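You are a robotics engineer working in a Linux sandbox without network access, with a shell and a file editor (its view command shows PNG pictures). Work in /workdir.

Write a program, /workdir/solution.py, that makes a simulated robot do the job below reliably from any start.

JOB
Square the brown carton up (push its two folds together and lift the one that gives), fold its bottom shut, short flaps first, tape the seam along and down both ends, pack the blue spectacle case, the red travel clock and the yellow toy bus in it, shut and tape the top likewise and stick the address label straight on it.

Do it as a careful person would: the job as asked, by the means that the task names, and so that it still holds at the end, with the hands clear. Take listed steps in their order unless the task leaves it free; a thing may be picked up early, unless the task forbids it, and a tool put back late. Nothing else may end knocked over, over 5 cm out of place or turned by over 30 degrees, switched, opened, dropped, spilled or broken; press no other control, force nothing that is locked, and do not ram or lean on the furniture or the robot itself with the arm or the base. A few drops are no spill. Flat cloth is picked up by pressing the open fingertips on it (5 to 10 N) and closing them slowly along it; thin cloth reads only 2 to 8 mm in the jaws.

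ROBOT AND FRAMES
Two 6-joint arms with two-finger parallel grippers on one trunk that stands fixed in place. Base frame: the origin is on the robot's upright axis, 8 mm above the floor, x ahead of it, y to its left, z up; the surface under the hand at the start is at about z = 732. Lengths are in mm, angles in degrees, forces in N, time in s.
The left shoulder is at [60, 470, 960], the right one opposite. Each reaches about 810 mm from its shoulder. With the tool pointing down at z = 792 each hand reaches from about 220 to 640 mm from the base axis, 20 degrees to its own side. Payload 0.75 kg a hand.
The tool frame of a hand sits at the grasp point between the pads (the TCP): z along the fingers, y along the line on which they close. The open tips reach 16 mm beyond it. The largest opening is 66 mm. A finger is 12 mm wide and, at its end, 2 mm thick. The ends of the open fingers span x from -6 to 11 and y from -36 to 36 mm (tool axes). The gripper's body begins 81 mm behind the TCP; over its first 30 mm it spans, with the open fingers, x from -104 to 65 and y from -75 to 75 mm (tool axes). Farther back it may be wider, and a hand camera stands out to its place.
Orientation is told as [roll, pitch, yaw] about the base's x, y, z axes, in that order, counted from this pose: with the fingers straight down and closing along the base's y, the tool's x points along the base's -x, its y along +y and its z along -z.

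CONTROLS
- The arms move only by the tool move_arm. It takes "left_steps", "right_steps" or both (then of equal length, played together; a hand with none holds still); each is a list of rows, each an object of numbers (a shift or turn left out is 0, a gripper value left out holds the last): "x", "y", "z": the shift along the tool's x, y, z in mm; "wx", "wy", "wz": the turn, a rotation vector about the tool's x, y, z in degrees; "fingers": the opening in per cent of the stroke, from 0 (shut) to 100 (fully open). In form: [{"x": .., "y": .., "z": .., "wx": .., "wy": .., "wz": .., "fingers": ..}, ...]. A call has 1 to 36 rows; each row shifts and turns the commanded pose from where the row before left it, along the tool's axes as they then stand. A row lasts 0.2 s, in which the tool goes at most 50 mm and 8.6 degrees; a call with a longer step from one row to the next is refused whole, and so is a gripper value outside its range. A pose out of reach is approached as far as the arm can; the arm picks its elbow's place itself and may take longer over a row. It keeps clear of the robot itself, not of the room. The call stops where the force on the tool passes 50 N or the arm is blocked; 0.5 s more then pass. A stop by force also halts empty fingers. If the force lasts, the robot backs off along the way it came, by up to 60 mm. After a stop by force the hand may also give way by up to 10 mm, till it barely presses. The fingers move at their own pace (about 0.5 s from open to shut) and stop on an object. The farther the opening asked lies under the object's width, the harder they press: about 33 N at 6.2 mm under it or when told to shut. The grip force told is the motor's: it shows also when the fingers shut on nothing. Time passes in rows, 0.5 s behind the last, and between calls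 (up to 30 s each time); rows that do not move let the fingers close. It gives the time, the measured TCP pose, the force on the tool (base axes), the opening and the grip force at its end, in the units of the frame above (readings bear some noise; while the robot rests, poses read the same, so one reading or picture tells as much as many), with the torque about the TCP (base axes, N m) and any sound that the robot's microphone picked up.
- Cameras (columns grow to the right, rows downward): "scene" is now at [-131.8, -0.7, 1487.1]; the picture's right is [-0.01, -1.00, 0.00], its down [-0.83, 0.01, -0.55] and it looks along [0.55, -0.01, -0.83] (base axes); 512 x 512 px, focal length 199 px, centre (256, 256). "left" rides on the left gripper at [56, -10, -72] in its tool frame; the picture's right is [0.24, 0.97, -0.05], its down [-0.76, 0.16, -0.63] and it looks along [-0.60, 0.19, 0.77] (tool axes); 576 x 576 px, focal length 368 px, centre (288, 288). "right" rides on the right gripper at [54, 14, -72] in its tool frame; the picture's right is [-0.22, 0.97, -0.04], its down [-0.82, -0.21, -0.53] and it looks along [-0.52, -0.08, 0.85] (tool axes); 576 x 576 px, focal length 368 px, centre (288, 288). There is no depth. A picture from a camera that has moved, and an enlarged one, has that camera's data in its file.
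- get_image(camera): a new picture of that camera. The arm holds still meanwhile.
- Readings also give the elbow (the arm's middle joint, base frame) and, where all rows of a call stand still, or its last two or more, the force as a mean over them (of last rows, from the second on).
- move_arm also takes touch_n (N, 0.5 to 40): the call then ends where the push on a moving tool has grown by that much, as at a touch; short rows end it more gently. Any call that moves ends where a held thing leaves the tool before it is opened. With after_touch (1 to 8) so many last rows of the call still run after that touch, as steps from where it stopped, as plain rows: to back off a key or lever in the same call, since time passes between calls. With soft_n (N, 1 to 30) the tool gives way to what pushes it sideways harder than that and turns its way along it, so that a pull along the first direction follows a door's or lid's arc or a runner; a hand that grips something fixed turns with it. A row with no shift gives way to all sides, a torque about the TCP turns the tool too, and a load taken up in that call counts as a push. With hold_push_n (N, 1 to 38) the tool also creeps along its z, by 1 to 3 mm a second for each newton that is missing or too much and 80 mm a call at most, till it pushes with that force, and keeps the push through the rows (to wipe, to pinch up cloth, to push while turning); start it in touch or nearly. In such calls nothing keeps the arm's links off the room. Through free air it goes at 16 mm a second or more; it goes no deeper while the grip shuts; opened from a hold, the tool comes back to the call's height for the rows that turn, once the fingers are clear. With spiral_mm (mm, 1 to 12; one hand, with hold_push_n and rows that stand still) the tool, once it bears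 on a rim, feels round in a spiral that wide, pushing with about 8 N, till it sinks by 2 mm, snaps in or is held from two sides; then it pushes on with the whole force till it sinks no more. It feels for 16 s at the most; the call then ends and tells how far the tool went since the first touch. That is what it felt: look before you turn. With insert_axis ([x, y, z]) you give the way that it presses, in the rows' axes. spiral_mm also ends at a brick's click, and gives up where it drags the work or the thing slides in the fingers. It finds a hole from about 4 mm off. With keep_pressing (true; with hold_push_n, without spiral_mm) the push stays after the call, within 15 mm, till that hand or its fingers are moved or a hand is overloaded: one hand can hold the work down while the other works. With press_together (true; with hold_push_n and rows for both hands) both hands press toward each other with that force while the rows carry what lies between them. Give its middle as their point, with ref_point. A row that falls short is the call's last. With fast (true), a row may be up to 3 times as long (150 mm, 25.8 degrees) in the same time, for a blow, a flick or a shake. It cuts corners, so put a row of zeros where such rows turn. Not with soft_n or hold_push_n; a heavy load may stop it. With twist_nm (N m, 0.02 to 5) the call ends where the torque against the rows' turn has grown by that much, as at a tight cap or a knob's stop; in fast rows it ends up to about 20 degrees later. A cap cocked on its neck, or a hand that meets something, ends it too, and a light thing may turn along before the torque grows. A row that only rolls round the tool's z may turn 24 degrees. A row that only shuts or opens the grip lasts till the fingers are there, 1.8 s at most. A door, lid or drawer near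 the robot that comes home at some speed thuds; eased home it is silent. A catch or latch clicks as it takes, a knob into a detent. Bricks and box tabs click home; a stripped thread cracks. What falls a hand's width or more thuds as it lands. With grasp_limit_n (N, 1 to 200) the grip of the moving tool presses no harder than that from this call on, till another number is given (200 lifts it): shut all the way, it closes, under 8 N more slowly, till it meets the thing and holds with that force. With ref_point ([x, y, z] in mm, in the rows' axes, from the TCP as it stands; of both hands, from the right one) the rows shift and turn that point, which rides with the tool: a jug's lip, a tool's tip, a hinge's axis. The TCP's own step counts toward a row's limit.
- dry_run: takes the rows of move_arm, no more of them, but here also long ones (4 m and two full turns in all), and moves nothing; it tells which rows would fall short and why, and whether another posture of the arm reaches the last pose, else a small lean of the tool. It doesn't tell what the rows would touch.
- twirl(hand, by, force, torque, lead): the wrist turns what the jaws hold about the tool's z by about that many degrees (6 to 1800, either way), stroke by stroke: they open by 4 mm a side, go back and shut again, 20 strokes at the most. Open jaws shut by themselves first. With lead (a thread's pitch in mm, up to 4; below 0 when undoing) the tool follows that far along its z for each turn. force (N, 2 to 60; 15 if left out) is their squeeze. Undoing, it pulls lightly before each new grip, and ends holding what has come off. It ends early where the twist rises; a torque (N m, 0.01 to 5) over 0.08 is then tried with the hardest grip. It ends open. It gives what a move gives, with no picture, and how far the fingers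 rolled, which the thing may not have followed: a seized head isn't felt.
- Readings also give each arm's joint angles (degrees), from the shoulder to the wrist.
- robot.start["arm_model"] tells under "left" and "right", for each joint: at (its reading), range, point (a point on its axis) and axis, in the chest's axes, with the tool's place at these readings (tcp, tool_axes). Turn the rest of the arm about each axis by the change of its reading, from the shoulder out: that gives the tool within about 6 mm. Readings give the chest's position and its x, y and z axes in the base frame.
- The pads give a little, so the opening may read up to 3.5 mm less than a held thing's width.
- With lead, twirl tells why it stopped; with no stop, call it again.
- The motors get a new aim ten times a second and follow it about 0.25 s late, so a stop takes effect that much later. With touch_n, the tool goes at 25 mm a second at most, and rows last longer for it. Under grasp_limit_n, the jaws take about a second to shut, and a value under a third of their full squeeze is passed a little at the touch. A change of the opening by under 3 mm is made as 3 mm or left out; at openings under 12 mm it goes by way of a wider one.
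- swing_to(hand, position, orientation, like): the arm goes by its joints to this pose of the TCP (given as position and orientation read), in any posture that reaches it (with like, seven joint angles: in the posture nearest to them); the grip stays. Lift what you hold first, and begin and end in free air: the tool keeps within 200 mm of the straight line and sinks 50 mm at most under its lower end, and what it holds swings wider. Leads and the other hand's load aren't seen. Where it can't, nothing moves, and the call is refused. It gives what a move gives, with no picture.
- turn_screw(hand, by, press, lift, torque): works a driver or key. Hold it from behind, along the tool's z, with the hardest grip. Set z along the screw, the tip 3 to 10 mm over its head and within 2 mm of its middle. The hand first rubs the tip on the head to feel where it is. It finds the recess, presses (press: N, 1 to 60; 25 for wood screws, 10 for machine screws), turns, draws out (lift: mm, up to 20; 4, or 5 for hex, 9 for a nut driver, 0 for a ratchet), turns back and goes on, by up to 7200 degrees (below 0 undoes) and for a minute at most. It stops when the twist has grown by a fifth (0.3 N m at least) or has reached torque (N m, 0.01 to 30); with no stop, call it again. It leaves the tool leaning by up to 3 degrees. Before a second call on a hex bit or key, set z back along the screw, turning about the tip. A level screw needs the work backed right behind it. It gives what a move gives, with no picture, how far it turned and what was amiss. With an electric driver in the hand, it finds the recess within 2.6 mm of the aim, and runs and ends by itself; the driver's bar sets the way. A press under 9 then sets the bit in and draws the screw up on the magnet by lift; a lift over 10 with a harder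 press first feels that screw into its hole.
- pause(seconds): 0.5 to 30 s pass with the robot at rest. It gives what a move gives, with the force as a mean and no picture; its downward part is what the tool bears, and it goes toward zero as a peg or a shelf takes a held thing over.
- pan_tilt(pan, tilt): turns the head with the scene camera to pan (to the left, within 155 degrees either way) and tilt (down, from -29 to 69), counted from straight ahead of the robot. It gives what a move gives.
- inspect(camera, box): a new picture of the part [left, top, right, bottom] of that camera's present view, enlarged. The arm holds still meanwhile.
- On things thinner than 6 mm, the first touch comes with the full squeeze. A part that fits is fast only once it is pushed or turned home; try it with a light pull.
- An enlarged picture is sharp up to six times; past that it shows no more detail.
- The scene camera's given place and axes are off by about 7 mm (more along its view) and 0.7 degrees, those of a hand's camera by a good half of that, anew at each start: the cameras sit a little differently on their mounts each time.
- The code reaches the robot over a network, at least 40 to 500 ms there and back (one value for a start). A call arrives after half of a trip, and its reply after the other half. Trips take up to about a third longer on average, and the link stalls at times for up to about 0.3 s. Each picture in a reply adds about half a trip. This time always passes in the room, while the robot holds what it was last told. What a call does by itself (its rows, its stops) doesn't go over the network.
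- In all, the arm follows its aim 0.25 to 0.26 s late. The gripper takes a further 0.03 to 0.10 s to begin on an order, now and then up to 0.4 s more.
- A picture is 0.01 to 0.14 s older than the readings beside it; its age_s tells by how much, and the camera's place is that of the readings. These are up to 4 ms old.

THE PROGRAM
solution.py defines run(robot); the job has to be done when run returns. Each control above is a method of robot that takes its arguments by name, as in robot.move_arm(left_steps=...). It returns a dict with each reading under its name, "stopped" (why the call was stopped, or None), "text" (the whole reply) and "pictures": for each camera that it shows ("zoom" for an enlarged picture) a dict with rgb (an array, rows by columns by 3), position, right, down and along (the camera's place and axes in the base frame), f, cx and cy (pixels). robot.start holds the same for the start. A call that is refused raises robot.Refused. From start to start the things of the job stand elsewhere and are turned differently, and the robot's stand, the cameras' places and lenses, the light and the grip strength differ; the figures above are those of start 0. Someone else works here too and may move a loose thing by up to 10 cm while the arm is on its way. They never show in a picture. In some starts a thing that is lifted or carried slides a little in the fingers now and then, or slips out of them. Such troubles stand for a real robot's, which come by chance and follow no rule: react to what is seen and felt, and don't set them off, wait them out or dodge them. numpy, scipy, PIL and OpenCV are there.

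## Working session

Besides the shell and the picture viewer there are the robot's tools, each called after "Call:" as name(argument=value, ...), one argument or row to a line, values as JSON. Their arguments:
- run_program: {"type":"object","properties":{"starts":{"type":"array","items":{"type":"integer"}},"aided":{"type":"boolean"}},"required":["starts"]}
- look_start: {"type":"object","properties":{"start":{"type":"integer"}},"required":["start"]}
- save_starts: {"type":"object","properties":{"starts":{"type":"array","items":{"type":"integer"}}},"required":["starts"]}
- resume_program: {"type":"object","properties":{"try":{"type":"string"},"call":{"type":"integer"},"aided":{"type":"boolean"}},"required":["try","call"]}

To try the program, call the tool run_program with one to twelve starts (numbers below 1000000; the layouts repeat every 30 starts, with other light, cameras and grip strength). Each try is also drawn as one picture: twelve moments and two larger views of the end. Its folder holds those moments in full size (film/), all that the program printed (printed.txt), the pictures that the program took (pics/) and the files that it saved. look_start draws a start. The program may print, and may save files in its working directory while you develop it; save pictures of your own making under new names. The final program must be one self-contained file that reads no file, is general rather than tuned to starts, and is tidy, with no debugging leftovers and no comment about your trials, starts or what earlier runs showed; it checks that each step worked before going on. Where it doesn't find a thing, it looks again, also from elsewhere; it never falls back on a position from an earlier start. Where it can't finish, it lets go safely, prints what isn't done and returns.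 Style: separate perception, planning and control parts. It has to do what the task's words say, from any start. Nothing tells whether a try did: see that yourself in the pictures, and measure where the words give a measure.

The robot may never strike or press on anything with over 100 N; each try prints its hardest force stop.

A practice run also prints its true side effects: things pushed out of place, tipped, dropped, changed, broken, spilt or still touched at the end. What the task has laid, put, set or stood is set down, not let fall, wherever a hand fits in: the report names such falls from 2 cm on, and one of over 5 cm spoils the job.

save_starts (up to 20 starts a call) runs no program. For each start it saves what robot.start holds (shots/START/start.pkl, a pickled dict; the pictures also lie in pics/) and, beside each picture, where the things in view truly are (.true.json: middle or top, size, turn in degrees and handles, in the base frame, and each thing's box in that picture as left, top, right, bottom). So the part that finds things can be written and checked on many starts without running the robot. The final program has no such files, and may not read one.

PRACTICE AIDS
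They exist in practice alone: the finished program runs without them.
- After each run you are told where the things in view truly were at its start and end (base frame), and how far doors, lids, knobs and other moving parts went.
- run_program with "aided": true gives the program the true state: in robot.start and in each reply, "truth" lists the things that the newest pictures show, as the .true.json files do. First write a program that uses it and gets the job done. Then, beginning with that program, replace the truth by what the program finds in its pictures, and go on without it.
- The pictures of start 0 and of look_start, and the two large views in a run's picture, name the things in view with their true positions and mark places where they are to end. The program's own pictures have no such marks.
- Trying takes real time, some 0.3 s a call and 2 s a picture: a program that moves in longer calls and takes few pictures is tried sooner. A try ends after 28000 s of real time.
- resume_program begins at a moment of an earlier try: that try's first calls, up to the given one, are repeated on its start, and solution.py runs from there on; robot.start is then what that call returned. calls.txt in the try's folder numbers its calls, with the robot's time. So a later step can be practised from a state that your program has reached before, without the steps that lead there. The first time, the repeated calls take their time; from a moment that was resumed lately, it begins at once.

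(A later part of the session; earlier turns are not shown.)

```bash
cd /workdir/dev && cat > ../tmp/t.py <<'E'
import sys; sys.path.insert(0,'/workdir/dev')
from cp import *
res={}
runs=sorted(glob.glob('/workdir/runs/116_*'))
for r in runs:
  for name in ('shut_bottom','shut_top'):
    try: j=load_job(r.split('/')[-1],name)
    except Exception: continue
    c=j.scene.carton; boxes=j.scene.boxes([GUN])
    print(r[-8:],name,np.round(c.base.p),round(c.base.yaw))
    K=Kinematics('right'); other=[]
    for seat in (gun_grasp(),gun_grasp(52)):
      for t in [s[-1] for s in UP_AND_OVER[-1:]+ON_AND_DOWN]+ON_AND_DOWN[2]+CUTS+BACK_OVER:
        p=t.goal(c,seat).pose
        other+=hand_boxes(p)+gun_load(seat).placed(p)+K.links(K.inverse(p))
    for turn in (45,60,75,90):
      for lean in (35,42,50,58,66):
        for roll in (-90,0,180,90):
            w=pressing(c.rim.at((-20,50,BOARD)),tool_axes(c.base.yaw-turn,lean,roll),0,NO_PUSH,30)
            room=Room('left',boxes,0); s=room.slack(w)
            R2=Room('left',other,0); g=R2.gaps(R2.arm.inverse(w[1].pose)).min()
            res.setdefault((roll,turn,lean),[]).append((s,g))
for k,v in sorted(res.items()):
    v=np.array(v)
    if (v[:,0]>0).mean()>0.3: print(k,'ok %.2f'%(v[:,0]>0).mean(),'gap',np.round(np.percentile(v[:,1],[0,50])))
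E
OMP_NUM_THREADS=1 python3 ../tmp/t.py; cat ../tmp/x.py; cat s.sh l.sh
```

```text
_start10 shut_bottom [ 395. -112.  746.] -39
_start10 shut_top [394. -96. 746.] -46
_start11 shut_bottom [ 357. -118.  730.] -45
_start11 shut_top [ 338. -106.  730.] -48
_start15 shut_bottom [311. -97. 747.] -40
_start15 shut_top [ 331. -101.  747.] -53
_start16 shut_bottom [ 380. -130.  736.] -57
_start20 shut_bottom [ 413. -116.  748.] -45
_start20 shut_top [419. -90. 748.] -50
_start21 shut_bottom [ 370. -142.  746.] -56
_start21 shut_top [ 350. -126.  746.] -50
_start25 shut_bottom [386. -86. 735.] -39
_start25 shut_top [ 390. -102.  735.] -46
_start29 shut_bottom [380. -87. 746.] -40
_start29 shut_top [371. -96. 746.] -41
6_start6 shut_bottom [ 426. -114.  731.] -43
6_start8 shut_bottom [ 420. -105.  735.] -36
6_start8 shut_top [392. -91. 735.] -38
(-90, 45, 35) ok 1.00 gap [-2. -2.]
(-90, 45, 42) ok 1.00 gap [5. 5.]
(-90, 45, 50) ok 1.00 gap [12. 12.]
(-90, 45, 58) ok 1.00 gap [15. 15.]
(-90, 45, 66) ok 1.00 gap [15. 15.]
(-90, 60, 35) ok 0.78 gap [6. 8.]
(-90, 60, 42) ok 0.89 gap [15. 16.]
(-90, 60, 50) ok 0.89 gap [16. 16.]
(-90, 60, 58) ok 1.00 gap [16. 16.]
(-90, 60, 66) ok 1.00 gap [16. 16.]
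(-90, 75, 35) ok 0.56 gap [ 2. 10.]
(-90, 75, 42) ok 0.72 gap [12. 17.]
(-90, 75, 50) ok 0.72 gap [12. 17.]
(-90, 75, 58) ok 0.72 gap [11. 17.]
(-90, 75, 66) ok 0.72 gap [10. 17.]
(-90, 90, 50) ok 0.33 gap [ 3. 18.]
(0, 45, 35) ok 1.00 gap [-24. -24.]
(0, 45, 42) ok 1.00 gap [-16. -16.]
(0, 45, 50) ok 1.00 gap [0. 0.]
(0, 45, 58) ok 1.00 gap [15. 15.]
(0, 45, 66) ok 1.00 gap [16. 16.]
(0, 60, 35) ok 0.78 gap [-24. -23.]
(0, 60, 42) ok 0.89 gap [-14. -14.]
(0, 60, 50) ok 0.89 gap [6. 6.]
(0, 60, 58) ok 1.00 gap [16. 16.]
(0, 60, 66) ok 1.00 gap [16. 16.]
(0, 75, 35) ok 0.61 gap [-23. -22.]
(0, 75, 42) ok 0.72 gap [-18. -11.]
(0, 75, 50) ok 0.72 gap [ 4. 12.]
(0, 75, 58) ok 0.72 gap [ 9. 16.]
(0, 75, 66) ok 0.78 gap [ 9. 17.]
(0, 90, 50) ok 0.33 gap [ 1. 16.]
(0, 90, 58) ok 0.33 gap [ 2. 16.]
(90, 45, 35) ok 1.00 gap [-26. -26.]
(90, 45, 42) ok 1.00 gap [-27. -27.]
(90, 45, 50) ok 0.56 gap [-26. -26.]
(90, 45, 58) ok 0.50 gap [-17. -17.]
(90, 45, 66) ok 1.00 gap [-10. -10.]
(90, 60, 35) ok 0.83 gap [-12. -10.]
(90, 60, 42) ok 0.78 gap [0. 0.]
(90, 60, 50) ok 0.44 gap [11. 11.]
(90, 60, 58) ok 0.61 gap [16. 16.]
(90, 60, 66) ok 0.89 gap [16. 16.]
(90, 75, 35) ok 0.56 gap [0. 7.]
(90, 75, 42) ok 0.33 gap [13. 17.]
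(90, 75, 58) ok 0.56 gap [12. 17.]
(90, 75, 66) ok 0.72 gap [11. 17.]
(180, 45, 35) ok 1.00 gap [-2. -2.]
(180, 45, 42) ok 1.00 gap [6. 6.]
(180, 45, 50) ok 1.00 gap [13. 13.]
(180, 45, 58) ok 1.00 gap [16. 16.]
(180, 45, 66) ok 1.00 gap [16. 16.]
(180, 60, 35) ok 0.83 gap [5. 7.]
(180, 60, 42) ok 0.89 gap [15. 15.]
(180, 60, 50) ok 1.00 gap [15. 15.]
(180, 60, 58) ok 0.89 gap [16. 16.]
(180, 60, 66) ok 0.94 gap [16. 16.]
(180, 75, 35) ok 0.67 gap [ 3. 11.]
(180, 75, 42) ok 0.72 gap [12. 15.]
(180, 75, 50) ok 0.72 gap [10. 15.]
(180, 75, 58) ok 0.56 gap [ 9. 16.]
(180, 75, 66) ok 0.61 gap [ 9. 17.]
(180, 90, 50) ok 0.33 gap [ 3. 16.]
def trial(job):
    rig=job.rig; arm=job.arms['left']; c=job.scene.carton
    rig._take(rig.robot.pause(seconds=0.5))
    rig.move(left=Goal())
    p0=arm.aim; tip=p0.at(TIP)
    def test(name):
        log('TEST',name); p=arm.aim
        job.shift({'left':20*UP},step=10); PEEP(job); rig.move(step=10,left=p)
    h=unit(p0.R[:,2]*(1,1,0)); ax=np.cross(UP,h)
    def turned(v): return tip_pose(tip,from_rotvec(v)@p0.R)
    rig.move(step=10,turn=4,left=turned(-ax*22)); log('lean',np.degrees(np.arccos(-arm.pose.R[2,2]))); test('flatter')
    rig.move(step=10,turn=4,left=turned(p0.R[:,2]*35)); test('roll+')
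    rig.move(step=10,turn=4,left=turned(-p0.R[:,2]*35)); test('roll-')
    rig.move(step=10,turn=4,left=turned(ax*20)); test('steeper')
#!/bin/bash
# short log without the truth's angles
bash /workdir/dev/l.sh "$@" | sed 's/ [a-z]*f=[-0-9]*//g; s/ [a-z]w=[0-9]*//g; s/<<lambda>//; s/colours_in<//' | grep -v '^  File'
#!/bin/bash
# l.sh RUNGLOB [from-checkpoint]
for d in /workdir/runs/$1; do echo "## $(basename $d)"; if [ -n "$2" ] && grep -q "== $2 done" $d/log.txt; then sed -n "/== $2 done/,\$p" $d/log.txt; else cat $d/log.txt; fi | grep -v '^    \|^Traceback' | sed 's/view look_at_carton<_look2/view/; s/\.0\([],  ]\)/\1/g; s/, /,/g' | cut -c1-200; done
```

```bash
cd /workdir && cat dev/sub.py && cat src/g_scene.py
```

```text
def sub(f,a,b,n=1):
    import glob
    f=glob.glob('/workdir/src/'+f+'*')[0]; s=open(f).read(); assert s.count(a)>=1 and (n==0 or s.count(a)==n),(f,s.count(a),a); open(f,'w').write(s.replace(a,b))
def between(f,a,b,new):
    import glob
    f=glob.glob('/workdir/src/'+f+'*')[0]; s=open(f).read(); i=s.index(a); j=s.index(b,i+1) if b else len(s); open(f,'w').write(s[:i]+new+s[j:])
# ======================================================================================
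# Perception: the whole scene
# ======================================================================================

ITEMS = (CASE, BUS, CLOCK)
# The parts of the tape's way: their x and their z in the carton's rim frame.
SEAM, LEFT_END, RIGHT_END = (steps(96, 6), [BOARD]), ([-END], range(-50, -3)), ([END], range(-46, -3))


def tape_contrast(picture, carton, xs, zs):
    """How much warmer the colour is than on the board to either side, at each point of a part of the tape's way."""
    pixels = picture.project(carton.rim.at(grid(xs, zs, (-42, -12, 0, 12, 42))[:, (0, 2, 1)]))
    across = sample(Colours(picture, carton.middle).warmth, pixels).reshape(-1, 5)
    return across[:, 1:4].max(1) - across[:, ::4].max(1)


def shows_tape(picture, carton, part):
    contrast = tape_contrast(picture, carton, *part)
    log('tape', f0(100 * np.percentile(contrast, (0, 50, 100))))
    return np.median(contrast) > 0.15 and contrast.min() > 0.07


class Scene:
    """Where everything was last seen. `view(point, reach)` takes a picture."""

    def __init__(self, calibration, view):
        self.calibration, self.view = calibration, view
        self.things, self.carton = {}, None
        self.taken, self.gun_droops = set(), False

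    @property
    def table(self):
        return self.calibration.table

    @property
    def feeder(self):
        return Box(self.things[LABEL].pose, vec(-36, -60, 0), vec(86, 60, FEEDER_HEIGHT))

    @property
    def overhang(self):
        """The label's free end, and the room that it may droop into."""
        return Box(self.things[LABEL].pose, vec(-58, -38, 48), vec(0, 38, FEEDER_HEIGHT))

    def solids(self, kind):
        """Of the table, only its front edge."""
        if kind is TABLE:
            return [self.things[TABLE].pose.at(grid(TABLE.low[:1], steps(TABLE.high[1], 50), (0, -40)))]
        return self.things[kind].solids() + ([self.feeder.corners()] if kind is LABEL else [])

    def edge_distance(self, points):
        """How far inside the table's edges each point lies."""
        return (TABLE.high - np.abs(self.things[TABLE].pose.local(points)))[..., :2].min(-1)

    def places(self, middle, reach, step):
        places = area(vec(*middle[:2], self.table), reach, reach, step)
        return places[self.edge_distance(places) > 10]

    def fixtures(self):
        """Boxes round all that has to stay where it is, but for the gun."""
        leaflet = self.things[LEAFLET].pose
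        board = Box(leaflet @ Pose(np.zeros(3), rot_y(30)), vec(-3, -213, -80), vec(150, 213, 304))
        return [board, self.feeder, self.overhang, ROBOT_PLATE, *ARM_BASES]

    def boxes(self, but=()):
        loose = self.lying(kind for kind in (GUN, *ITEMS) if kind not in but)
        return self.fixtures() + [box for thing in loose for box in thing.boxes()]

    def imagined(self, carton=None, without=None):
        """The scene with the carton elsewhere, or without an item."""
        scene = copy.copy(self)
        scene.carton, scene.taken = carton or self.carton, self.taken | {without}
        return scene

    def lying(self, kinds):
        """Those of some things that are known to lie on the table."""
        return [self.things[kind] for kind in kinds if kind in self.things and kind not in self.taken]

    def top(self, lowered=0.0):
        return Box(upright(0, 0, self.table - lowered, 0), vec(-2e3, -2e3, -500), vec(2e3, 2e3, 0))

    def survey(self):
        """Find what is on the table; gives the name of the first thing that is missing, but for the items."""
        def find(finder, kind, places):
            thing = self._masked(finder, kind).find(kind, places)
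            self.things.update({kind: thing} if thing else {})
            return thing

        self.things, self.carton, ahead = {}, None, vec(480, -170, self.table)
        whole = Finder(self.view(ahead, 860), ahead)
        whole.edges.ignore(grown(whole.picture.hidden, 8))
        for kind, offset, reach in ((LEAFLET, (160, -130, 0), (200, 380)), (TABLE, (80, -10, 0), (170, 320))):
            if not find(whole, kind, area(ahead + offset, *reach, 8)):
                return kind.name
        left, right = (Finder(self.view(point, reach), point) for point, reach in
                       zip(self.things[TABLE].pose.at([(-130, 330, 0), (-130, -200, 0)]), (400, 460)))
        for finder, kind in ((left, LABEL), (left, CASE), (left, CLOCK), (left, BUS), (right, GUN)):
            if not find(finder, kind, self.places(finder.near, 440, 6)) and kind not in ITEMS:
                return kind.name
        edges = self._masked(right, Carton).edges
        edges.ignore_grain()
        self.carton = match_carton(edges, Carton.flat(upright(*right.near + (-30, 250, 0), -90)), 280, 60, 0, 0)
        return None if edges.quality(self.carton.lines(edges.picture))[0] > 0.17 else 'carton'

    def _masked(self, finder, sought):
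        """A finder that is blind to the things that could be taken for the one sought."""
        others = set(self.things) - self.taken - {sought, sought not in ITEMS and TABLE, sought is GUN and LEAFLET}
        finder.ignore([solid for other in others for solid in self.solids(other)])
        finder.ignore(self.carton.solids() if self.carton else [])
        return finder

    def is_gone(self, kind):
        """Whether a thing's outline is missing where the hand leaves it in view."""
        thing = self.things[kind]
        finder = self._masked(Finder(self.view(thing.middle, 130 + 0.4 * thing.size[0]), thing.middle), kind)
        quality, length = finder.edges.quality(thing.lines(finder.picture))
        log('there', round(quality, 2), round(length))
        return length > 40 and quality < 0.18

    def find_in(self, picture, kind, near, reach):
        """Find a thing in a picture, within some mm of a point."""
        finder, places = self._masked(Finder(picture, near), kind), self.places(near, reach, 5)
        found = [finder.find(each, places) for each in (GUNS if kind is GUN else [kind])]
        log('fits', [each and round(each.score, 2) for each in found])
        thing = max(filter(None, found), key=lambda each: each.score, default=None)
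        if thing:
            old, alike = self.things.get(kind, thing), {CLOCK: 90, CASE: 180, BUS: 180}.get(kind, 360)
            yaw = old.pose.yaw + wrap(thing.pose.yaw - old.pose.yaw, alike)
            self.things[kind] = thing = thing._replace(pose=upright(*thing.pose.p, yaw))
        log('found', kind.name, thing and (f0(thing.middle), round(thing.pose.yaw), round(thing.score, 2)))
        return thing

    def suppose_under(self, kind, point):
        """Take a thing to have fallen from a point."""
        if kind in self.things:
            thing = self.things[kind]
            self.things[kind] = thing._replace(pose=thing.pose.shifted((point - thing.middle) * (1, 1, 0)))

    def look_for(self, kind):
        """Find a thing again: near where it was, else farther off and then in a closer picture."""
        def look(reach):
            old = self.things[kind]
            return self.find_in(self.view(old.middle, reach + 0.4 * old.size[0]), kind, old.middle, reach)

        was, found = self.things[kind], look(130)
        if found and norm(found.middle - was.middle) < 90:
            return found
        found = (look(320) or found) and (look(60) or kind not in ITEMS and self.things[kind])
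        self.things[kind] = found or was
        return found

    def look_at_gun(self, guess):
        """The pose of the gun in the hand, where it can turn about the jaws and slide between them."""
        def build(v):
            turned = guess @ Pose(GUN_GRIP + v[:3], from_rotvec(v[3:])) @ upright(*-GUN_GRIP, 0)
            return Thing(GUN.face, turned, np.ones(3), 0)

        def judge(v, level):
            return finder.score(build(v), level) - ((v / (90, 20, 60, 20, 400, 60)) ** 2).sum()

        middle = guess.at((200, 0, 30))
        finder = Finder(self.view(middle, 230), middle)
        starts = [(judge(v, 0), *v) for v in grid(steps(10, 10), [0], steps(6, 6), [0], steps(48, 3), steps(6, 6))]
        values, score = max((climb(judge, start, (4, 3, 4, 3, 3, 2)) for start in distinct(starts, 3, 8)),
                            key=lambda fit: fit[1])
        log('gun', f1(values), round(score, 2))
        return build(values).pose if score > 0.6 else None

    def _paper(self, picture, near):
        """The mask of what shows of the leaflet, whose drawings of cartons are not to be taken for the real one."""
        scale, leaflet = picture.scale(near), picture.cover(self.things[LEAFLET].solids())
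        return grown(grown(leaflet & (Colours(picture, near).pale > 0.7), 40 * scale), -46 * scale)

    def _is_carton(self, edges, carton, guess):
        """A shut carton shows few edges. They will do if it is just where it is expected, or if its tape shows."""
        quality, length = edges.quality(carton.lines(edges.picture))
        expected = np.all(np.less(carton.base.gap(guess.base), (12, 6)))
        possible = Blocks(self.fixtures()).gaps(carton.outline()).min() > -20
        known = carton.shut and (expected or np.median(tape_contrast(edges.picture, carton, *SEAM)) > 0.2)
        return possible and quality > (0.05 if known else 0.17) and length > 450

    def look_at_carton(self, guess, shear=10, bend=0, shapes=()):
        """Find the carton near a guess, else farther from it; of several possible shapes, the one that fits best."""
        for reach, turn in ((119, 32), (252, 64)):
            picture = self.view(guess.middle, 160 + reach)
            edges = Edges(picture, guess.middle)
            edges.ignore(self._paper(picture, guess.middle))
            edges.ignore_grain()
            fits = sorted((match_carton(edges, shape, reach, turn, shear, 0) for shape in shapes),
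                          key=lambda fit: -edges.total(fit.lines(picture).counted_once(picture), 1))
            for fit in fits[:2] or [guess]:
                carton = match_carton(edges, fit, reach, turn, shear, 0 if fit.shut else bend)
                if self._is_carton(edges, carton, guess):
                    self.carton = carton
                    return carton
        return None

    def seam_is_taped(self):
        """Whether there is tape along the seam and down the left end."""
        picture = self.view(self.carton.middle, 180)
        return all(shows_tape(picture, self.carton, part) for part in (SEAM, LEFT_END))

    def is_packed(self, kind):
        """Whether an item was last over the open carton, and its colour shows inside."""
        carton = self.carton
        if carton.box.distance(self.things[kind].middle) > 30:
            return False
        picture = self.view(carton.middle, 180)
        colours = Colours(picture, carton.middle)
        inside = picture.project(carton.base.at(grid(steps(100, 3), steps(66, 3), (50,))))
        walls = picture.project(np.vstack([carton.hinge(k).at(grid(steps(50, 10), [0], (-30, -20, -10))) for k in range(4)]))
        board = np.percentile(sample(colours.yellowness, walls), 80)
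        shown = {CASE: sample(colours.blue, inside) > 0.3, CLOCK: sample(colours.red, inside) > 0.9,
                 BUS: sample(colours.yellowness, inside) > board + 0.27}
        log('packed', [int(v.sum()) for v in shown.values()])
        return shown[kind].sum() > 35

    def look_at_label(self, guess):
        """The label's pose on the carton's top, or None. It is told by the part that no fingers hold up."""
        flat_part = Kind(LABEL.name, [grid((-15, LABEL_LENGTH / 2), (-LABEL_WIDTH / 2, LABEL_WIDTH / 2), (0,))],
                         {'pale': grid((-5, 20, 50), (-32, 32), (0,))}, guess.yaw + steps(40, 8), 0.7)
        label = Finder(self.view(guess.p, 180), guess.p).find(flat_part, area(guess.at((21, 0, 0)), 45, 45, 5))
        log('label', label and (f1(guess.local(label.pose.p)), round(label.pose.yaw - guess.yaw, 1), round(label.score, 2)))
        return label and label.pose
```

```bash
cd /workdir && cp -r src tmp/src_ctx13a && cat > tmp/e.py <<'E'
import sys; sys.path.insert(0,'/workdir/dev')
from sub import *
between('j_','def plan_side_hold','GUN_WEIGHT, CARTON','''def plan_side_hold(carton, boxes):
    """The left hand steadies the carton from beside the seam, clear of the gun. Both fingertips share the force."""
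    spot, push = carton.rim.at((-20, 50, BOARD + 3)), carton.base.R @ (-2, -1.5, -18)
    return Room('left', boxes, 0).choose(pressing(spot, tool_axes(carton.base.yaw - turn, lean), 0, push, 30)
                                         for turn, lean in around((60, 45), (58, 64)))


''')
sub('r_','''    def press_roller(self''','''    def twist_off(self):
        """Turn the left fingertips to and fro as they leave the board, which may cling to them."""
        pose = self.arms['left'].aim
        self.rig.move(step=10, left=[tip_pose(pose.at(TIP) + height * UP, pose.R @ rot_z(roll))
                                     for height, roll in ((3, 0), (7, 35), (11, -35), (30, 0))])

    def press_roller(self''')
sub('r_','''        self.shift({'left': 30 * UP}, step=10)
        self.half_taped = False''','''        self.twist_off()
        self.half_taped = False''')
sub('g_','''possible = Blocks(self.fixtures()).gaps(carton.outline()).min() > -20''','''possible = min(Blocks(self.fixtures()).gaps(carton.outline()).min(), self.edge_distance(carton.middle)) > -20''')
E
python3 tmp/e.py && bash dev/s.sh 116_start16 shut_bottom | grep -n "hold_down\|draw_tape" ; cd dev && cat > ../tmp/t.py <<'E'
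import sys; sys.path.insert(0,'/workdir/dev')
from cp import *
runs=sorted(glob.glob('/workdir/runs/116_*'))
K=Kinematics('left')
for r in runs:
  for name in ('shut_bottom','shut_top'):
    try: j=load_job(r.split('/')[-1],name)
    except Exception: continue
    c=j.scene.carton; boxes=j.scene.boxes([GUN])
    a=plan_seam_hold(c,boxes); b=plan_side_hold(c,boxes)
    p0=a.option[1].pose.shifted(30*UP); p1=b.option[0].pose
    qs=[K.inverse(p0.toward(p1,s)) for s in np.linspace(0,1,8)]
    P=b.option[1].pose
    ms=[K.margin(K.inverse(tip_pose(P.at(TIP),P.R@rot_z(r)))) for r in (0,35,-35)]
    cb=c._replace(flaps=np.full(4,90.))
    body=Box(c.rim,vec(-END,-72,-90),vec(END,72,BOARD))
    gaps=[]
    for h,ro in ((0,0),(7,35),(11,-35)):
        pts=tip_pose(P.at(TIP)+h*UP,P.R@rot_z(ro)).at(hand_points(0)); far=hand_points(0)[:,2]<-30
        gaps.append(Blocks([body]).gaps(pts[far]).min())
    print(r[-8:],name,round(b.slack,2),np.round(qs[-1]),'path',round(min(map(K.margin,qs))),round(np.abs(np.diff(qs,axis=0)).max()),np.round(ms),np.round(gaps))
E
OMP_NUM_THREADS=1 python3 ../tmp/t.py
```

```text
21:#300 hold_down L [344,-82,913] sf[5,-1,-2] F[0,-1,14] w62
22:#301 draw_tape R [477,-261,1021] sf[0,0,1] F[3,1,-4] w22
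37:#307 draw_tape L [345,-84,942] sf[4,1,-2] F[0,-1,-1] w66
38:#309 hold_down L [400,-75,910] sf[5,-3,0] F[-1,3,17] w0
60:#318 draw_tape R [496,-286,1119] sf[-3,3,-3] F[-1,-1,-6] w24
61:#319 draw_tape L [400,-78,938] sf[5,0,3] F[0,-2,-2] w0
_start10 shut_bottom 3.55 [ 43.  38.  70.  63.  52. -88.] path 23 25 [43. 42. 43.] [17. 24. 33.]
_start10 shut_top 2.88 [  40.   46.   67.   66.   58. -100.] path 17 29 [42. 36. 41.] [17. 24. 33.]
_start11 shut_bottom 3.75 [ 45.  38.  72.  64.  55. -93.] path 21 26 [45. 42. 45.] [17. 24. 33.]
_start11 shut_top 3.63 [  45.   42.   79.   71.   53. -107.] path 11 38 [44. 29. 44.] [17. 24. 33.]
_start15 shut_bottom 2.93 [ 49.  25.  92.  70.  45. -97.] path 14 34 [35. 35. 35.] [17. 24. 33.]
_start15 shut_top 4.1 [  44.   42.   75.   67.   59. -104.] path 14 31 [49. 31. 49.] [17. 24. 33.]
_start16 shut_bottom 1.23 [ 41.  58.  38.  65.  75. -89.] path 15 21 [17. 19. 16.] [13. 21. 30.]
_start20 shut_bottom 2.43 [ 41.  47.  52.  59.  64. -85.] path 29 21 [32. 33. 31.] [17. 24. 33.]
_start20 shut_top 2.38 [ 37.  53.  54.  62.  67. -96.] path 21 25 [29. 29. 28.] [17. 24. 33.]
_start21 shut_bottom 1.44 [ 43.  55.  41.  65.  72. -88.] path 17 21 [20. 21. 19.] [13. 21. 30.]
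_start21 shut_top 3.43 [ 45.  47.  67.  66.  57. -99.] path 17 29 [41. 37. 40.] [17. 24. 33.]
_start25 shut_bottom 3.53 [ 41.  34.  78.  66.  52. -95.] path 19 28 [42. 40. 43.] [17. 24. 33.]
_start25 shut_top 2.31 [  41.   47.   68.   67.   56. -101.] path 15 31 [40. 35. 40.] [17. 24. 33.]
_start29 shut_bottom 3.6 [ 42.  33.  78.  65.  53. -94.] path 20 27 [43. 41. 43.] [17. 24. 33.]
_start29 shut_top 3.33 [  43.   39.   81.   72.   49. -104.] path 11 36 [40. 31. 40.] [17. 24. 33.]
6_start6 shut_bottom 2.62 [ 40.  47.  55.  60.  61. -86.] path 26 22 [34. 35. 33.] [17. 24. 33.]
6_start8 shut_bottom 3.48 [ 41.  40.  68.  63.  52. -88.] path 22 26 [42. 42. 42.] [17. 24. 33.]
6_start8 shut_top 3.25 [  41.   41.   80.   73.   48. -105.] path 10 37 [39. 30. 39.] [17. 24. 33.]
```

```bash
cd /workdir/dev && (OMP_NUM_THREADS=1 python3 sim.py : all > ../tmp/sim_all.txt 2>&1 &) ; cd /workdir; bash dev/l.sh 116_start15 tape_bottom | sed '/== turn_over done/q' | grep -v "squeeze\|tape \[" | cut -c1-170 | head -120
```

```text
## 116_start15
== tape_bottom done #371 t=905
#373 t=912 view  [269,-149,868] -38 90
  carton q=0.35 len=1207 [263,-147,867] yaw -38.4 corner 86 [90,90,90,90]
site [304,23,-44] bus
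#374 t=912 view look<look_for  [269,-149,868] -38 90
fits [np.float64(0.85)]
found toy bus ([457,-8,766],-95,np.float64(0.85))
#376 t=929 view is_gone<straddle bbf=90 bw=93 fbf=90 lbf=94 lw=87 rbf=90 rw=87 [269,-149,868] -38 90
there 0.47 127
#377 straddle L [455,-13,766] sf[3,2,1] F[0,1,0] w66
#378 grasp L [456,-13,766] sf[2,2,1] F[-1,0,3] w33
#379 pick_up L [457,-14,819] sf[1,3,-2] F[0,0,-2] w33
#381 set_down L [504,99,776] sf[-1,-2,0] F[0,0,0] w33
#382 set_down L [504,99,770] sf[-1,-2,0] F[0,-1,0] w33
#383 set_down L [503,99,765] sf[0,-2,0] F[-2,0,3] w33
#384 release L [504,99,765] sf[0,-2,1] F[-1,0,2] w33
#385 release L [504,99,765] sf[0,-2,1] F[0,1,1] w66
#386 withdraw L [507,99,829] sf[-3,-1,-3] F[2,0,-2] w66
#388 t=952 view look<look_for  [269,-149,868] -38 90
fits [np.float64(1.14)]
found toy bus ([504,104,766],-120,np.float64(1.14))
site [304,23,-44]
#391 t=965 view bbf=90 bw=93 fbf=90 lbf=94 lw=87 rbf=90 rw=87 [269,-149,868] -38 90
  carton q=0.38 len=988 [263,-147,867] yaw -38.4 corner 86 [90,90,90,90]
#403 t=1006 view lbf=94 lw=87 [345,-67,868] -41 90
  carton q=0.32 len=1385 [341,-67,867] yaw -41.2 corner 87 [90,90,90,90]
PRINT Once more,since the carton has not come round.
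#404 t=1006 view lbf=94 lw=87 [345,-67,868] -41 90
  carton q=0.32 len=1326 [340,-66,867] yaw -41.2 corner 86.5 [90,90,90,90]
site [274,-17,-44]
#407 t=1034 view bbf=90 bw=93 fbf=90 lbf=94 lw=87 rbf=90 rw=87 [345,-67,868] -41 90
  carton q=0.33 len=1091 [340,-67,867] yaw -41 corner 86.5 [90,90,90,90]
#424 t=1076 view  [320,-120,868] -42 90
  carton q=0.33 len=1361 [317,-120,867] yaw -42.1 corner 87.2 [90,90,90,90]
PRINT Once more,since the carton has not come round.
#425 t=1076 view  [320,-120,868] -42 90
  carton q=0.33 len=1313 [316,-120,867] yaw -42.4 corner 87.1 [90,90,90,90]
site [274,-17,-44]
#428 t=1105 view bbf=90 bw=93 fbf=90 lbf=94 lw=87 rbf=90 rw=87 [320,-120,868] -42 90
  carton q=0.33 len=1077 [316,-119,867] yaw -42.2 corner 87.1 [90,90,90,90]
#446 t=1147 view  [322,-120,868] -43 90
  carton q=0.33 len=1360 [318,-119,867] yaw -42.3 corner 86.8 [90,90,90,90]
PRINT Once more,since the carton has not come round.
#447 t=1147 view  [322,-120,868] -43 90
  carton q=0.33 len=1312 [319,-120,867] yaw -42.3 corner 87 [90,90,90,90]
site [274,-17,-44]
#450 t=1176 view bbf=90 bw=93 fbf=90 lbf=94 lw=87 rbf=90 rw=87 [322,-120,868] -43 90
  carton q=0.33 len=1076 [319,-120,867] yaw -42.3 corner 87 [90,90,90,90]
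#462 t=1210 view  [315,-108,868] -41 90
  carton q=0.32 len=1374 [312,-108,867] yaw -41.2 corner 87.2 [90,90,90,90]
PRINT Once more,since the carton has not come round.
#463 t=1210 view  [315,-108,868] -41 90
  carton q=0.32 len=1315 [312,-108,867] yaw -41.2 corner 86.9 [90,90,90,90]
site [274,-17,-44]
#466 t=1239 view bbf=90 bw=93 fbf=90 lbf=94 lw=87 rbf=90 rw=87 [315,-108,868] -41 90
  carton q=0.32 len=1089 [312,-108,867] yaw -41.2 corner 86.9 [90,90,90,90]
#483 t=1280 view  [322,-120,868] -43 90
  carton q=0.33 len=1360 [317,-119,867] yaw -42.3 corner 86.7 [90,90,90,90]
PRINT Once more,since the carton has not come round.
#484 t=1280 view  [322,-120,868] -43 90
  carton q=0.33 len=1311 [318,-120,867] yaw -42.1 corner 87.2 [90,90,90,90]
site [274,-17,-44]
#487 t=1309 view bbf=90 bw=93 fbf=90 lbf=94 lw=87 rbf=90 rw=87 [322,-120,868] -43 90
  carton q=0.33 len=1077 [318,-119,867] yaw -42.3 corner 87.2 [90,90,90,90]
#505 t=1350 view  [322,-118,868] -43 90
  carton q=0.34 len=1361 [318,-118,867] yaw -42.5 corner 87 [90,90,90,90]
PRINT Once more,since the carton has not come round.
#506 t=1350 view  [322,-118,868] -43 90
  carton q=0.34 len=1312 [318,-118,867] yaw -42.5 corner 87 [90,90,90,90]
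site [274,-17,-44]
#509 t=1377 view bbf=90 bw=93 fbf=90 lbf=94 lw=87 rbf=90 rw=87 [322,-118,868] -43 90
  carton q=0.34 len=1078 [318,-118,867] yaw -42.7 corner 87 [90,90,90,90]
#526 t=1418 view  [321,-119,868] -43 90
  carton q=0.34 len=1361 [317,-119,867] yaw -42.7 corner 87 [90,90,90,90]
PRINT Once more,since the carton has not come round.
#527 t=1418 view  [321,-119,868] -43 90
  carton q=0.34 len=1313 [317,-118,867] yaw -42.7 corner 86.8 [90,90,90,90]
site [274,-17,-44]
#531 t=1447 view bbf=90 bw=93 fbf=90 lbf=94 lw=87 rbf=90 rw=87 [321,-119,868] -43 90
  carton q=0.34 len=1087 [317,-118,867] yaw -42.7 corner 86.8 [90,90,90,90]
#548 t=1488 view  [320,-119,868] -43 90
  carton q=0.34 len=1362 [317,-118,867] yaw -42.8 corner 87 [90,90,90,90]
PRINT Once more,since the carton has not come round.
#549 t=1488 view  [320,-119,868] -43 90
  carton q=0.34 len=1313 [317,-118,867] yaw -42.8 corner 86.9 [90,90,90,90]
site [274,-17,-44]
#552 t=1517 view bbf=90 bw=93 fbf=90 lbf=94 lw=87 rbf=90 rw=87 [320,-119,868] -43 90
  carton q=0.34 len=1086 [317,-119,867] yaw -42.8 corner 86.9 [90,90,90,90]
#570 t=1559 view  [322,-119,868] -43 90
  carton q=0.34 len=1360 [318,-119,867] yaw -42.3 corner 87.2 [90,90,90,90]
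PRINT Once more,since the carton has not come round.
#571 t=1559 view  [322,-119,868] -43 90
  carton q=0.34 len=1313 [318,-118,867] yaw -42.5 corner 86.9 [90,90,90,90]
site [274,-17,-44]
#574 t=1587 view bbf=90 bw=93 fbf=90 lbf=94 lw=87 rbf=90 rw=87 [322,-119,868] -43 90
  carton q=0.34 len=1086 [318,-118,867] yaw -42.5 corner 86.9 [90,90,90,90]
#591 t=1628 view  [347,-92,892] -45 180
  carton q=0.35 len=2660 [348,-96,748] yaw -45 corner 92.8 [-1,-1,3,0]
site [335,-110,-49]
#595 t=1658 view bbf=90 fbf=90 lbf=93 lw=87 rbf=90 rw=87 [347,-92,892] -45 180
  carton q=0.33 len=2435 [347,-96,748] yaw -45.2 corner 92.8 [-1,-1,3,0]
#608 t=1695 view  [393,-71,800] -55 90
  carton q=0.29 len=3394 [276,-159,801] yaw -54.8 corner 92.8 [1,1,1,0]
== turn_over done #608 t=1695
```

```bash
cd /workdir; bash dev/l.sh 116_start15 tape_bottom | awk '/^#39[1-9]|^#40[0-3]|^#42[89]|^#4[34][0-9]|^#57[4-9]|^#58|^#59|^#60[0-8]/' | cut -c1-170; ls runs/116_start15 | grep -E 'p(391|403|428|446|591)'; python3 dev/mont.py 3 500 runs/116_start15/p391*.png runs/116_start15/p403*.png runs/116_start15/p591*.png
```

```text
#391 t=965 view bbf=90 bw=93 fbf=90 lbf=94 lw=87 rbf=90 rw=87 [269,-149,868] -38 90
#392 squeeze L [182,-49,853] sf[2,2,0] F[0,0,0] w0 R [386,-206,854] sf[0,-1,-1] F[1,-1,1] w0
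#393 squeeze L [194,-60,854] sf[4,1,0] F[-2,5,2] w0 R [376,-197,855] sf[-4,2,-2] F[4,-1,1] w0
#394 squeeze L [193,-63,854] sf[5,4,0] F[-14,13,-1] w0 R [376,-197,857] sf[-5,1,-4] F[15,-9,0] w0
#395 squeeze L [192,-63,973] sf[6,4,-2] F[-14,10,-3] w0 R [374,-198,972] sf[-3,3,-2] F[13,-9,-1] w0
#396 squeeze L [196,-62,973] sf[3,4,-2] F[-12,12,-1] w0 R [375,-200,971] sf[-4,5,-1] F[10,-10,0] w0
#397 squeeze L [284,17,971] sf[4,4,0] F[-9,7,-1] w0 R [450,-138,973] sf[-3,5,-2] F[8,-11,0] w0
#398 squeeze L [286,15,876] sf[2,6,-4] F[-10,9,3] w0 R [453,-138,876] sf[-7,6,-5] F[11,-9,1] w0
#399 squeeze L [286,18,875] sf[2,2,-1] F[-2,-2,0] w0 R [451,-138,877] sf[-4,6,-2] F[2,-1,-2] w0
#400 squeeze L [276,34,905] sf[-1,-1,1] F[0,0,-1] w0 R [459,-145,909] sf[1,0,-3] F[0,0,-1] w0
#403 t=1006 view lbf=94 lw=87 [345,-67,868] -41 90
#428 t=1105 view bbf=90 bw=93 fbf=90 lbf=94 lw=87 rbf=90 rw=87 [320,-120,868] -42 90
#429 squeeze L [242,-17,852] sf[1,2,2] F[0,-1,0] w0 R [434,-186,856] sf[-1,-1,-2] F[1,1,0] w0
#430 squeeze L [254,-28,851] sf[2,2,3] F[-3,5,2] w0 R [425,-178,857] sf[-5,3,-3] F[5,-1,0] w0
#431 squeeze L [253,-32,851] sf[3,5,3] F[-14,14,0] w0 R [426,-178,861] sf[-6,2,-7] F[15,-10,0] w0
#432 squeeze L [255,-30,916] sf[1,4,3] F[-13,12,-3] w0 R [425,-179,924] sf[-6,4,-5] F[13,-11,1] w0
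#433 squeeze L [255,-32,920] sf[1,5,-1] F[-11,11,-1] w0 R [425,-182,922] sf[-6,7,-3] F[7,-10,0] w0
#434 squeeze L [253,-25,917] sf[6,5,2] F[-8,6,-2] w0 R [421,-176,925] sf[-4,3,-6] F[12,-8,1] w0
#435 squeeze L [254,-26,871] sf[4,5,1] F[-10,9,2] w0 R [423,-176,876] sf[-6,3,-5] F[11,-10,2] w0
#436 squeeze L [254,-25,864] sf[5,5,3] F[-10,10,0] w0 R [423,-176,870] sf[-5,3,-4] F[10,-9,1] w0
#437 squeeze L [255,-25,859] sf[4,5,2] F[-11,9,2] w0 R [423,-176,866] sf[-5,3,-5] F[12,-9,1] w0
#438 squeeze L [254,-26,854] sf[5,5,3] F[-11,9,0] w0 R [423,-176,861] sf[-5,3,-5] F[12,-10,1] w0
#439 squeeze L [255,-26,851] sf[4,6,0] F[-12,11,3] w0 R [425,-176,857] sf[-7,3,-6] F[13,-11,2] w0
#440 squeeze L [255,-27,851] sf[3,7,-4] F[-15,14,8] w0 R [426,-176,856] sf[-8,3,-10] F[12,-13,7] w0
#441 squeeze L [256,-24,849] sf[2,4,1] F[-1,-2,-1] w0 R [424,-178,855] sf[-7,5,-5] F[3,-1,-1] w0
#442 squeeze L [247,-10,905] sf[-1,3,2] F[0,0,-2] w0 R [432,-186,908] sf[-1,0,-2] F[0,0,-2] w0
#446 t=1147 view  [322,-120,868] -43 90
#447 t=1147 view  [322,-120,868] -43 90
#574 t=1587 view bbf=90 bw=93 fbf=90 lbf=94 lw=87 rbf=90 rw=87 [322,-119,868] -43 90
#575 squeeze L [243,-15,854] sf[2,2,-1] F[0,-1,1] w0 R [434,-185,854] sf[1,-2,-1] F[0,1,0] w0
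#576 squeeze L [254,-27,853] sf[5,2,0] F[-3,4,2] w0 R [425,-177,856] sf[-4,2,-2] F[5,0,0] w0
#577 squeeze L [253,-31,854] sf[6,6,0] F[-14,14,-2] w0 R [426,-177,859] sf[-5,3,-6] F[14,-10,1] w0
#578 squeeze L [254,-31,921] sf[4,5,-2] F[-12,12,-4] w0 R [427,-178,922] sf[-6,4,-3] F[13,-10,-2] w0
#579 squeeze L [255,-32,923] sf[3,7,-4] F[-10,12,0] w0 R [427,-181,920] sf[-6,7,-1] F[8,-10,-1] w0
#580 squeeze L [252,-26,919] sf[7,6,0] F[-9,5,-2] w0 R [421,-176,924] sf[-4,3,-5] F[13,-7,0] w0
#581 squeeze L [252,-25,872] sf[6,5,0] F[-10,8,0] w0 R [421,-176,874] sf[-4,3,-3] F[10,-9,0] w0
#582 squeeze L [252,-25,867] sf[7,5,0] F[-11,9,0] w0 R [421,-176,869] sf[-4,2,-3] F[10,-9,1] w0
#583 squeeze L [252,-26,864] sf[6,6,-3] F[-12,11,3] w0 R [422,-176,864] sf[-5,3,-3] F[13,-12,2] w0
#584 squeeze L [253,-28,864] sf[5,8,-7] F[-13,11,8] w0 R [422,-178,858] sf[-5,5,-2] F[12,-13,2] w0
#585 squeeze L [252,-29,859] sf[6,9,-8] F[-12,9,6] w0 R [422,-179,853] sf[-5,5,-2] F[12,-11,1] w0
#586 squeeze L [253,-30,858] sf[5,10,-11] F[-12,11,9] w0 R [424,-178,849] sf[-7,5,-3] F[12,-13,2] w0
#587 squeeze L [254,-25,853] sf[5,5,-3] F[-2,0,0] w0 R [422,-179,850] sf[-4,5,-1] F[3,-2,-2] w0
#588 squeeze L [245,-10,909] sf[1,2,-2] F[0,1,-2] w0 R [432,-186,907] sf[-1,0,-1] F[0,0,-1] w0
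#591 t=1628 view  [347,-92,892] -45 180
#595 t=1658 view bbf=90 fbf=90 lbf=93 lw=87 rbf=90 rw=87 [347,-92,892] -45 180
#596 squeeze L [230,-26,816] sf[2,2,0] F[-1,1,1] w0 R [412,-208,817] sf[-1,-1,-1] F[1,1,1] w0
#597 squeeze L [240,-40,815] sf[4,2,1] F[-3,4,2] w0 R [403,-198,818] sf[-5,2,-1] F[4,-1,0] w0
#598 squeeze L [239,-44,815] sf[5,7,0] F[-13,14,1] w0 R [405,-198,821] sf[-7,2,-5] F[12,-12,-1] w0
#599 squeeze L [239,-42,868] sf[5,4,3] F[-10,10,-4] w0 R [403,-199,875] sf[-4,3,-3] F[12,-11,0] w0
#600 squeeze L [239,-47,877] sf[5,10,-6] F[-11,11,-3] w0 R [405,-203,872] sf[-6,7,-1] F[9,-11,1] w0
#601 squeeze L [251,-38,876] sf[11,12,-5] F[-12,13,0] w0 R [411,-199,876] sf[-6,3,-4] F[13,-10,-1] w0
#602 squeeze L [253,-38,848] sf[9,12,-5] F[-11,11,0] w0 R [411,-199,848] sf[-6,3,-4] F[11,-10,0] w0
#603 squeeze L [258,-32,847] sf[4,7,0] F[-1,0,-2] w0 R [411,-201,848] sf[-6,6,-1] F[4,-2,-2] w0
#604 squeeze L [250,-14,877] sf[1,2,1] F[0,-1,-1] w0 R [417,-209,881] sf[0,0,-2] F[-1,1,-1] w0
#608 t=1695 view  [393,-71,800] -55 90
p391.fit
p391_look_at_carton.pkl
p391_look_at_carton.png
p403.fit
p403_look_at_carton.pkl
p403_look_at_carton.png
p428.fit
p428_look_at_carton.pkl
p428_look_at_carton.png
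p446.fit
p446_look_at_carton.pkl
p446_look_at_carton.png
p591.fit
p591_look_at_carton.pkl
p591_look_at_carton.png
```

View /workdir/tmp/m.png

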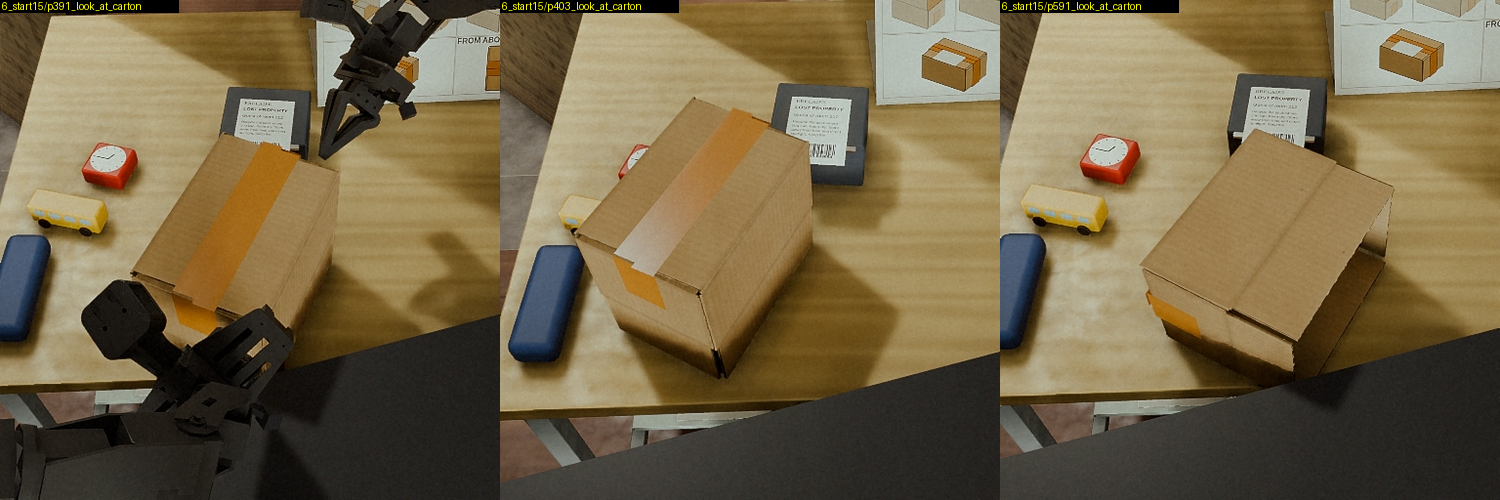

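```bash
cd /workdir; cat > tmp/x.py <<'E'
def trial(job):
    self=job; rig=job.rig; carton=job.scene.carton
    options=[shape for base in sites(self.scene.table) for shape in carton._replace(base=base).tumbled() if shape.lying]
    site=min(options,key=lambda s: norm(s.base.p[:2]-(274,-17))+abs(s.base.yaw+44))
    first, *between, last = plan_carrying(carton, site, self.scene.boxes()).needed
    log('axes',{s:f1(a*10) for s,a in first.axes.items()})
    for force, off, step in ((0, 18, 14), (0, 0, 6), (SQUEEZE, 0, 5)):
        self.squeeze([first], force, step, off)
    self.squeeze(between[:1], SQUEEZE, step=5); PEEP(job)
    for a in (9,-9,9,-9,0):
        self.squeeze([between[0].twisted(a)], SQUEEZE); log('tw',a); PEEP(job)
    for f in (10,7,5):
        self.squeeze([between[0]], f); log('force',f); PEEP(job)
        self.squeeze([between[0].twisted(angle) for angle in (*TWISTS, *TWISTS, 0)], f); PEEP(job)
E
python3 build.py trial 116_start15 427 tmp/x.py; cat src/f_carton.py | sed -n 1,100p
```

```text
/workdir/runs/116_start15 []
# ======================================================================================
# Perception: the carton
# ======================================================================================

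LENGTH, WIDTH, DEPTH, FLAP, BOARD = 210.0, 140.0, 101.0, 70.0, 3.5
FRONT, RIGHT, BACK, LEFT = range(4)
HALF_WALLS = [vec(LENGTH / 2, 0, DEPTH / 2), vec(WIDTH / 2, 0, DEPTH / 2 - BOARD)] * 2
END, SIDE = LENGTH / 2 + BOARD, WIDTH / 2 + BOARD
TAPE_WIDTH = 48.0
FLAT = 2.0      # the angle at the folds of a flat carton


class Carton(namedtuple('Carton', 'base lying corner flaps under')):
    """The carton's place and shape.

    `base` is on the table with x along the long walls, from left to right: under the left fold while
    the carton lies, else under its middle. `corner` is the angle between the front and the left wall.
    `flaps` tells how far inward each flap at the free end is bent, `under` the same for the other end."""

    @classmethod
    def flat(cls, base):
        return cls(base, True, FLAT, np.zeros(4), 0.0)

    @classmethod
    def standing(cls, base, under, flaps=0.0):
        return cls(base, False, 90.0, np.zeros(4) + flaps, under)

    @property
    def across(self):
        return vec(cos(self.corner), sin(self.corner), 0)

    @property
    def tube(self):
        """The frame in the middle of the walls: y toward the back wall, z toward the free end."""
        if self.lying:
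            fold = self.base @ Pose(BOARD * UP, rot_x(90))
            return Pose(fold.at(LENGTH / 2 * EX + WIDTH / 2 * self.across), fold.R)
        return self.base.shifted((DEPTH / 2 + (BOARD if self.under else FLAP)) * UP)

    @property
    def rim(self):
        """The frame between the hinges of the long flaps at the free end."""
        return self.tube @ upright(0, 0, DEPTH / 2, 0)

    def wall(self, k):
        """The frame in the middle of a wall's inner face: y inward, z toward the free end."""
        is_long = k in (FRONT, BACK)
        wall = upright(*(-WIDTH / 2 * self.across), 0) if is_long else upright(LENGTH / 2, 0, 0, self.corner)
        return self.tube @ upright(0, 0, 0, 180 * (k in (BACK, LEFT))) @ wall

    def hinge(self, k):
        return self.wall(k) @ upright(0, 0, HALF_WALLS[k][2], 0)

    def panels(self):
        """For each wall: itself, its free flap and its other flap."""
        panels = []
        for k, (angle, half) in enumerate(zip(self.flaps, HALF_WALLS)):
            wall, side = self.wall(k), half[0] - 3
            panels += [Box(wall, -half - BOARD * EY, half),
                       Box(wall @ Pose(half * UP, rot_x(-angle)), vec(-side, -BOARD, 0), vec(side, 0, FLAP)),
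                       Box(wall @ Pose(-half * UP, rot_x(self.under)), vec(-side, -BOARD, -FLAP), vec(side, 0, 0))]
        return panels

    def solids(self):
        return [panel.corners() for panel in self.panels()]

    @property
    def box(self):
        corners = self.base.local(np.vstack(self.solids()))
        return Box(self.base, corners.min(0), corners.max(0))

    @property
    def middle(self):
        return self.tube.p

    def outline(self):
        """Points along the edges of the board."""
        return self.base.at(carton_outline(self.lying, round(self.corner), tuple(np.round(self.flaps)), self.under))

    @property
    def shut(self):
        return self.flaps.min() > 85

    @property
    def full(self):
        return self.shut and self.under > 0

    def lines(self, picture, spacing=14):
        """The edges that the camera can see: of the board or, on a shut carton, of its outline and the tape."""
        panels = self.panels()
        if self.shut:
            tape = self.rim.at(box_corners((-END, -TAPE_WIDTH / 2, BOARD), (END, TAPE_WIDTH / 2, BOARD)))
            return Lines.joined([silhouettes(picture, [solid], spacing) for solid in (tape, np.vstack(self.solids()))])
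        sides, top, bottom = [(0, 1), (2, 3), (4, 5), (6, 7)], [(1, 5), (3, 7)], [(0, 4), (2, 6)]
        pairs = itertools.cycle((sides[:3] + top + bottom, sides + top, sides + bottom))
        ends = np.vstack([panel.corners()[np.array(pair)] for panel, pair in zip(panels, pairs)])
        lines = Lines.between(ends[:, 0], ends[:, 1], spacing)
        return lines.where(~Blocks(panels).hide(picture.camera.p, lines.points))

    def tumbled(self):
```

Call:
resume_program(
  try="116_start15",
  call=427,
  aided=true,
)

```text
start 15: the program ran to its end; ended at 1146 s after 27 calls; force stops 0; side effects: wj carton right is still touched; wj carton left is still touched; picture: runs/122_start15/film.png
truly, at the start (base frame, mm): blue spectacle case middle [322.0, -76.0, 764.0], turned -120.0 degrees; brown carton inside top [233.0, -404.0, 820.0], turned -111.0 degrees; red travel clock middle [584.0, 41.0, 761.0], turned -32.0 degrees; yellow toy bus middle [463.0, -9.0, 766.0], turned 85.0 degrees; address label middle [534.0, -173.0, 822.0], turned -110.0 degrees; brown carton left top flap middle [364.0, -416.0, 755.0], turned to 0.0 degrees (shut 90.0, open 0.0); brown carton front top flap middle [356.0, -451.0, 748.0], turned to 0.0 degrees (shut 90.0, open 0.0); brown carton left wall middle [287.0, -387.0, 755.0], turned to 2.0 degrees (shut 90.0, open 0.0); brown carton left bottom flap middle [210.0, -358.0, 755.0], turned to 0.0 degrees (shut 90.0, open 0.0); brown carton back top flap middle [306.0, -581.0, 757.0], turned to 0.0 degrees (shut 90.0, open 0.0); brown carton back wall middle [225.0, -551.0, 757.0], turned to 178.0 degrees (shut 90.0, open 0.0); parcel leaflet middle [680.0, -509.0, 879.0], turned -102.0 degrees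; label feeder middle [559.0, -182.0, 784.0], turned -110.0 degrees; red tape gun middle [280.0, -753.0, 776.0], turned -47.0 degrees
truly, at the end (base frame, mm): brown carton middle [326.0, -117.0, 949.0], turned -44.0 degrees; blue spectacle case middle [410.0, 176.0, 764.0], turned 163.0 degrees; brown carton inside top [384.0, -56.0, 950.0], turned -44.0 degrees; red travel clock middle [584.0, 41.0, 761.0], turned -32.0 degrees; yellow toy bus middle [510.0, 104.0, 766.0], turned 61.0 degrees; address label middle [534.0, -173.0, 822.0], turned -110.0 degrees; brown carton right wall middle [448.0, -149.0, 912.0], turned to 87.4 degrees (shut 90.0, open 0.0); brown carton left wall middle [294.0, -1.0, 912.0], turned to 87.4 degrees (shut 90.0, open 0.0); brown carton left bottom flap middle [334.0, -10.0, 951.0], turned to 93.7 degrees (shut 90.0, open 0.0); brown carton left top flap middle [264.0, -32.0, 841.0], turned to 0.7 degrees (shut 90.0, open 0.0); brown carton right top flap middle [418.0, -181.0, 842.0], turned to -0.1 degrees (shut 90.0, open 0.0); brown carton front bottom flap middle [365.0, -76.0, 974.0], turned to 90.1 degrees (shut 90.0, open 0.0); brown carton front top flap middle [295.0, -150.0, 876.0], turned to 0.3 degrees (shut 90.0, open 0.0); brown carton back bottom flap middle [412.0, -36.0, 937.0], turned to 90.1 degrees (shut 90.0, open 0.0); label feeder middle [559.0, -182.0, 784.0], turned -110.0 degrees; parcel leaflet middle [680.0, -509.0, 879.0], turned -102.0 degrees
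truly, parts that move: brown carton left top flap turns from 90 (shut) to 0 (open) degrees: 0 at the start, 0 to 0.7 on the way, 0.7 at the end; brown carton front top flap turns from 90 (shut) to 0 (open) degrees: 0 at the start, -0.9 to 2.8 on the way, 0.3 at the end; brown carton left wall turns from 90 (shut) to 0 (open) degrees: 2 at the start, 2 to 135 on the way, 87.4 at the end; brown carton left bottom flap turns from 90 (shut) to 0 (open) degrees: 0 at the start, 0 to 162.5 on the way, 93.7 at the end; brown carton back top flap turns from 90 (shut) to 0 (open) degrees: 0 at the start, -1.1 to 4.3 on the way, 0.8 at the end; brown carton back wall turns from 90 (shut) to 0 (open) degrees: 178 at the start, 45 to 178 on the way, 92.6 at the end; brown carton right wall turns from 90 (shut) to 0 (open) degrees: 87.4 at the start, 87.4 to 87.4 on the way, 87.4 at the end; brown carton right bottom flap turns from 90 (shut) to 0 (open) degrees: 89.9 at the start, 89.9 to 89.9 on the way, 89.9 at the end
```

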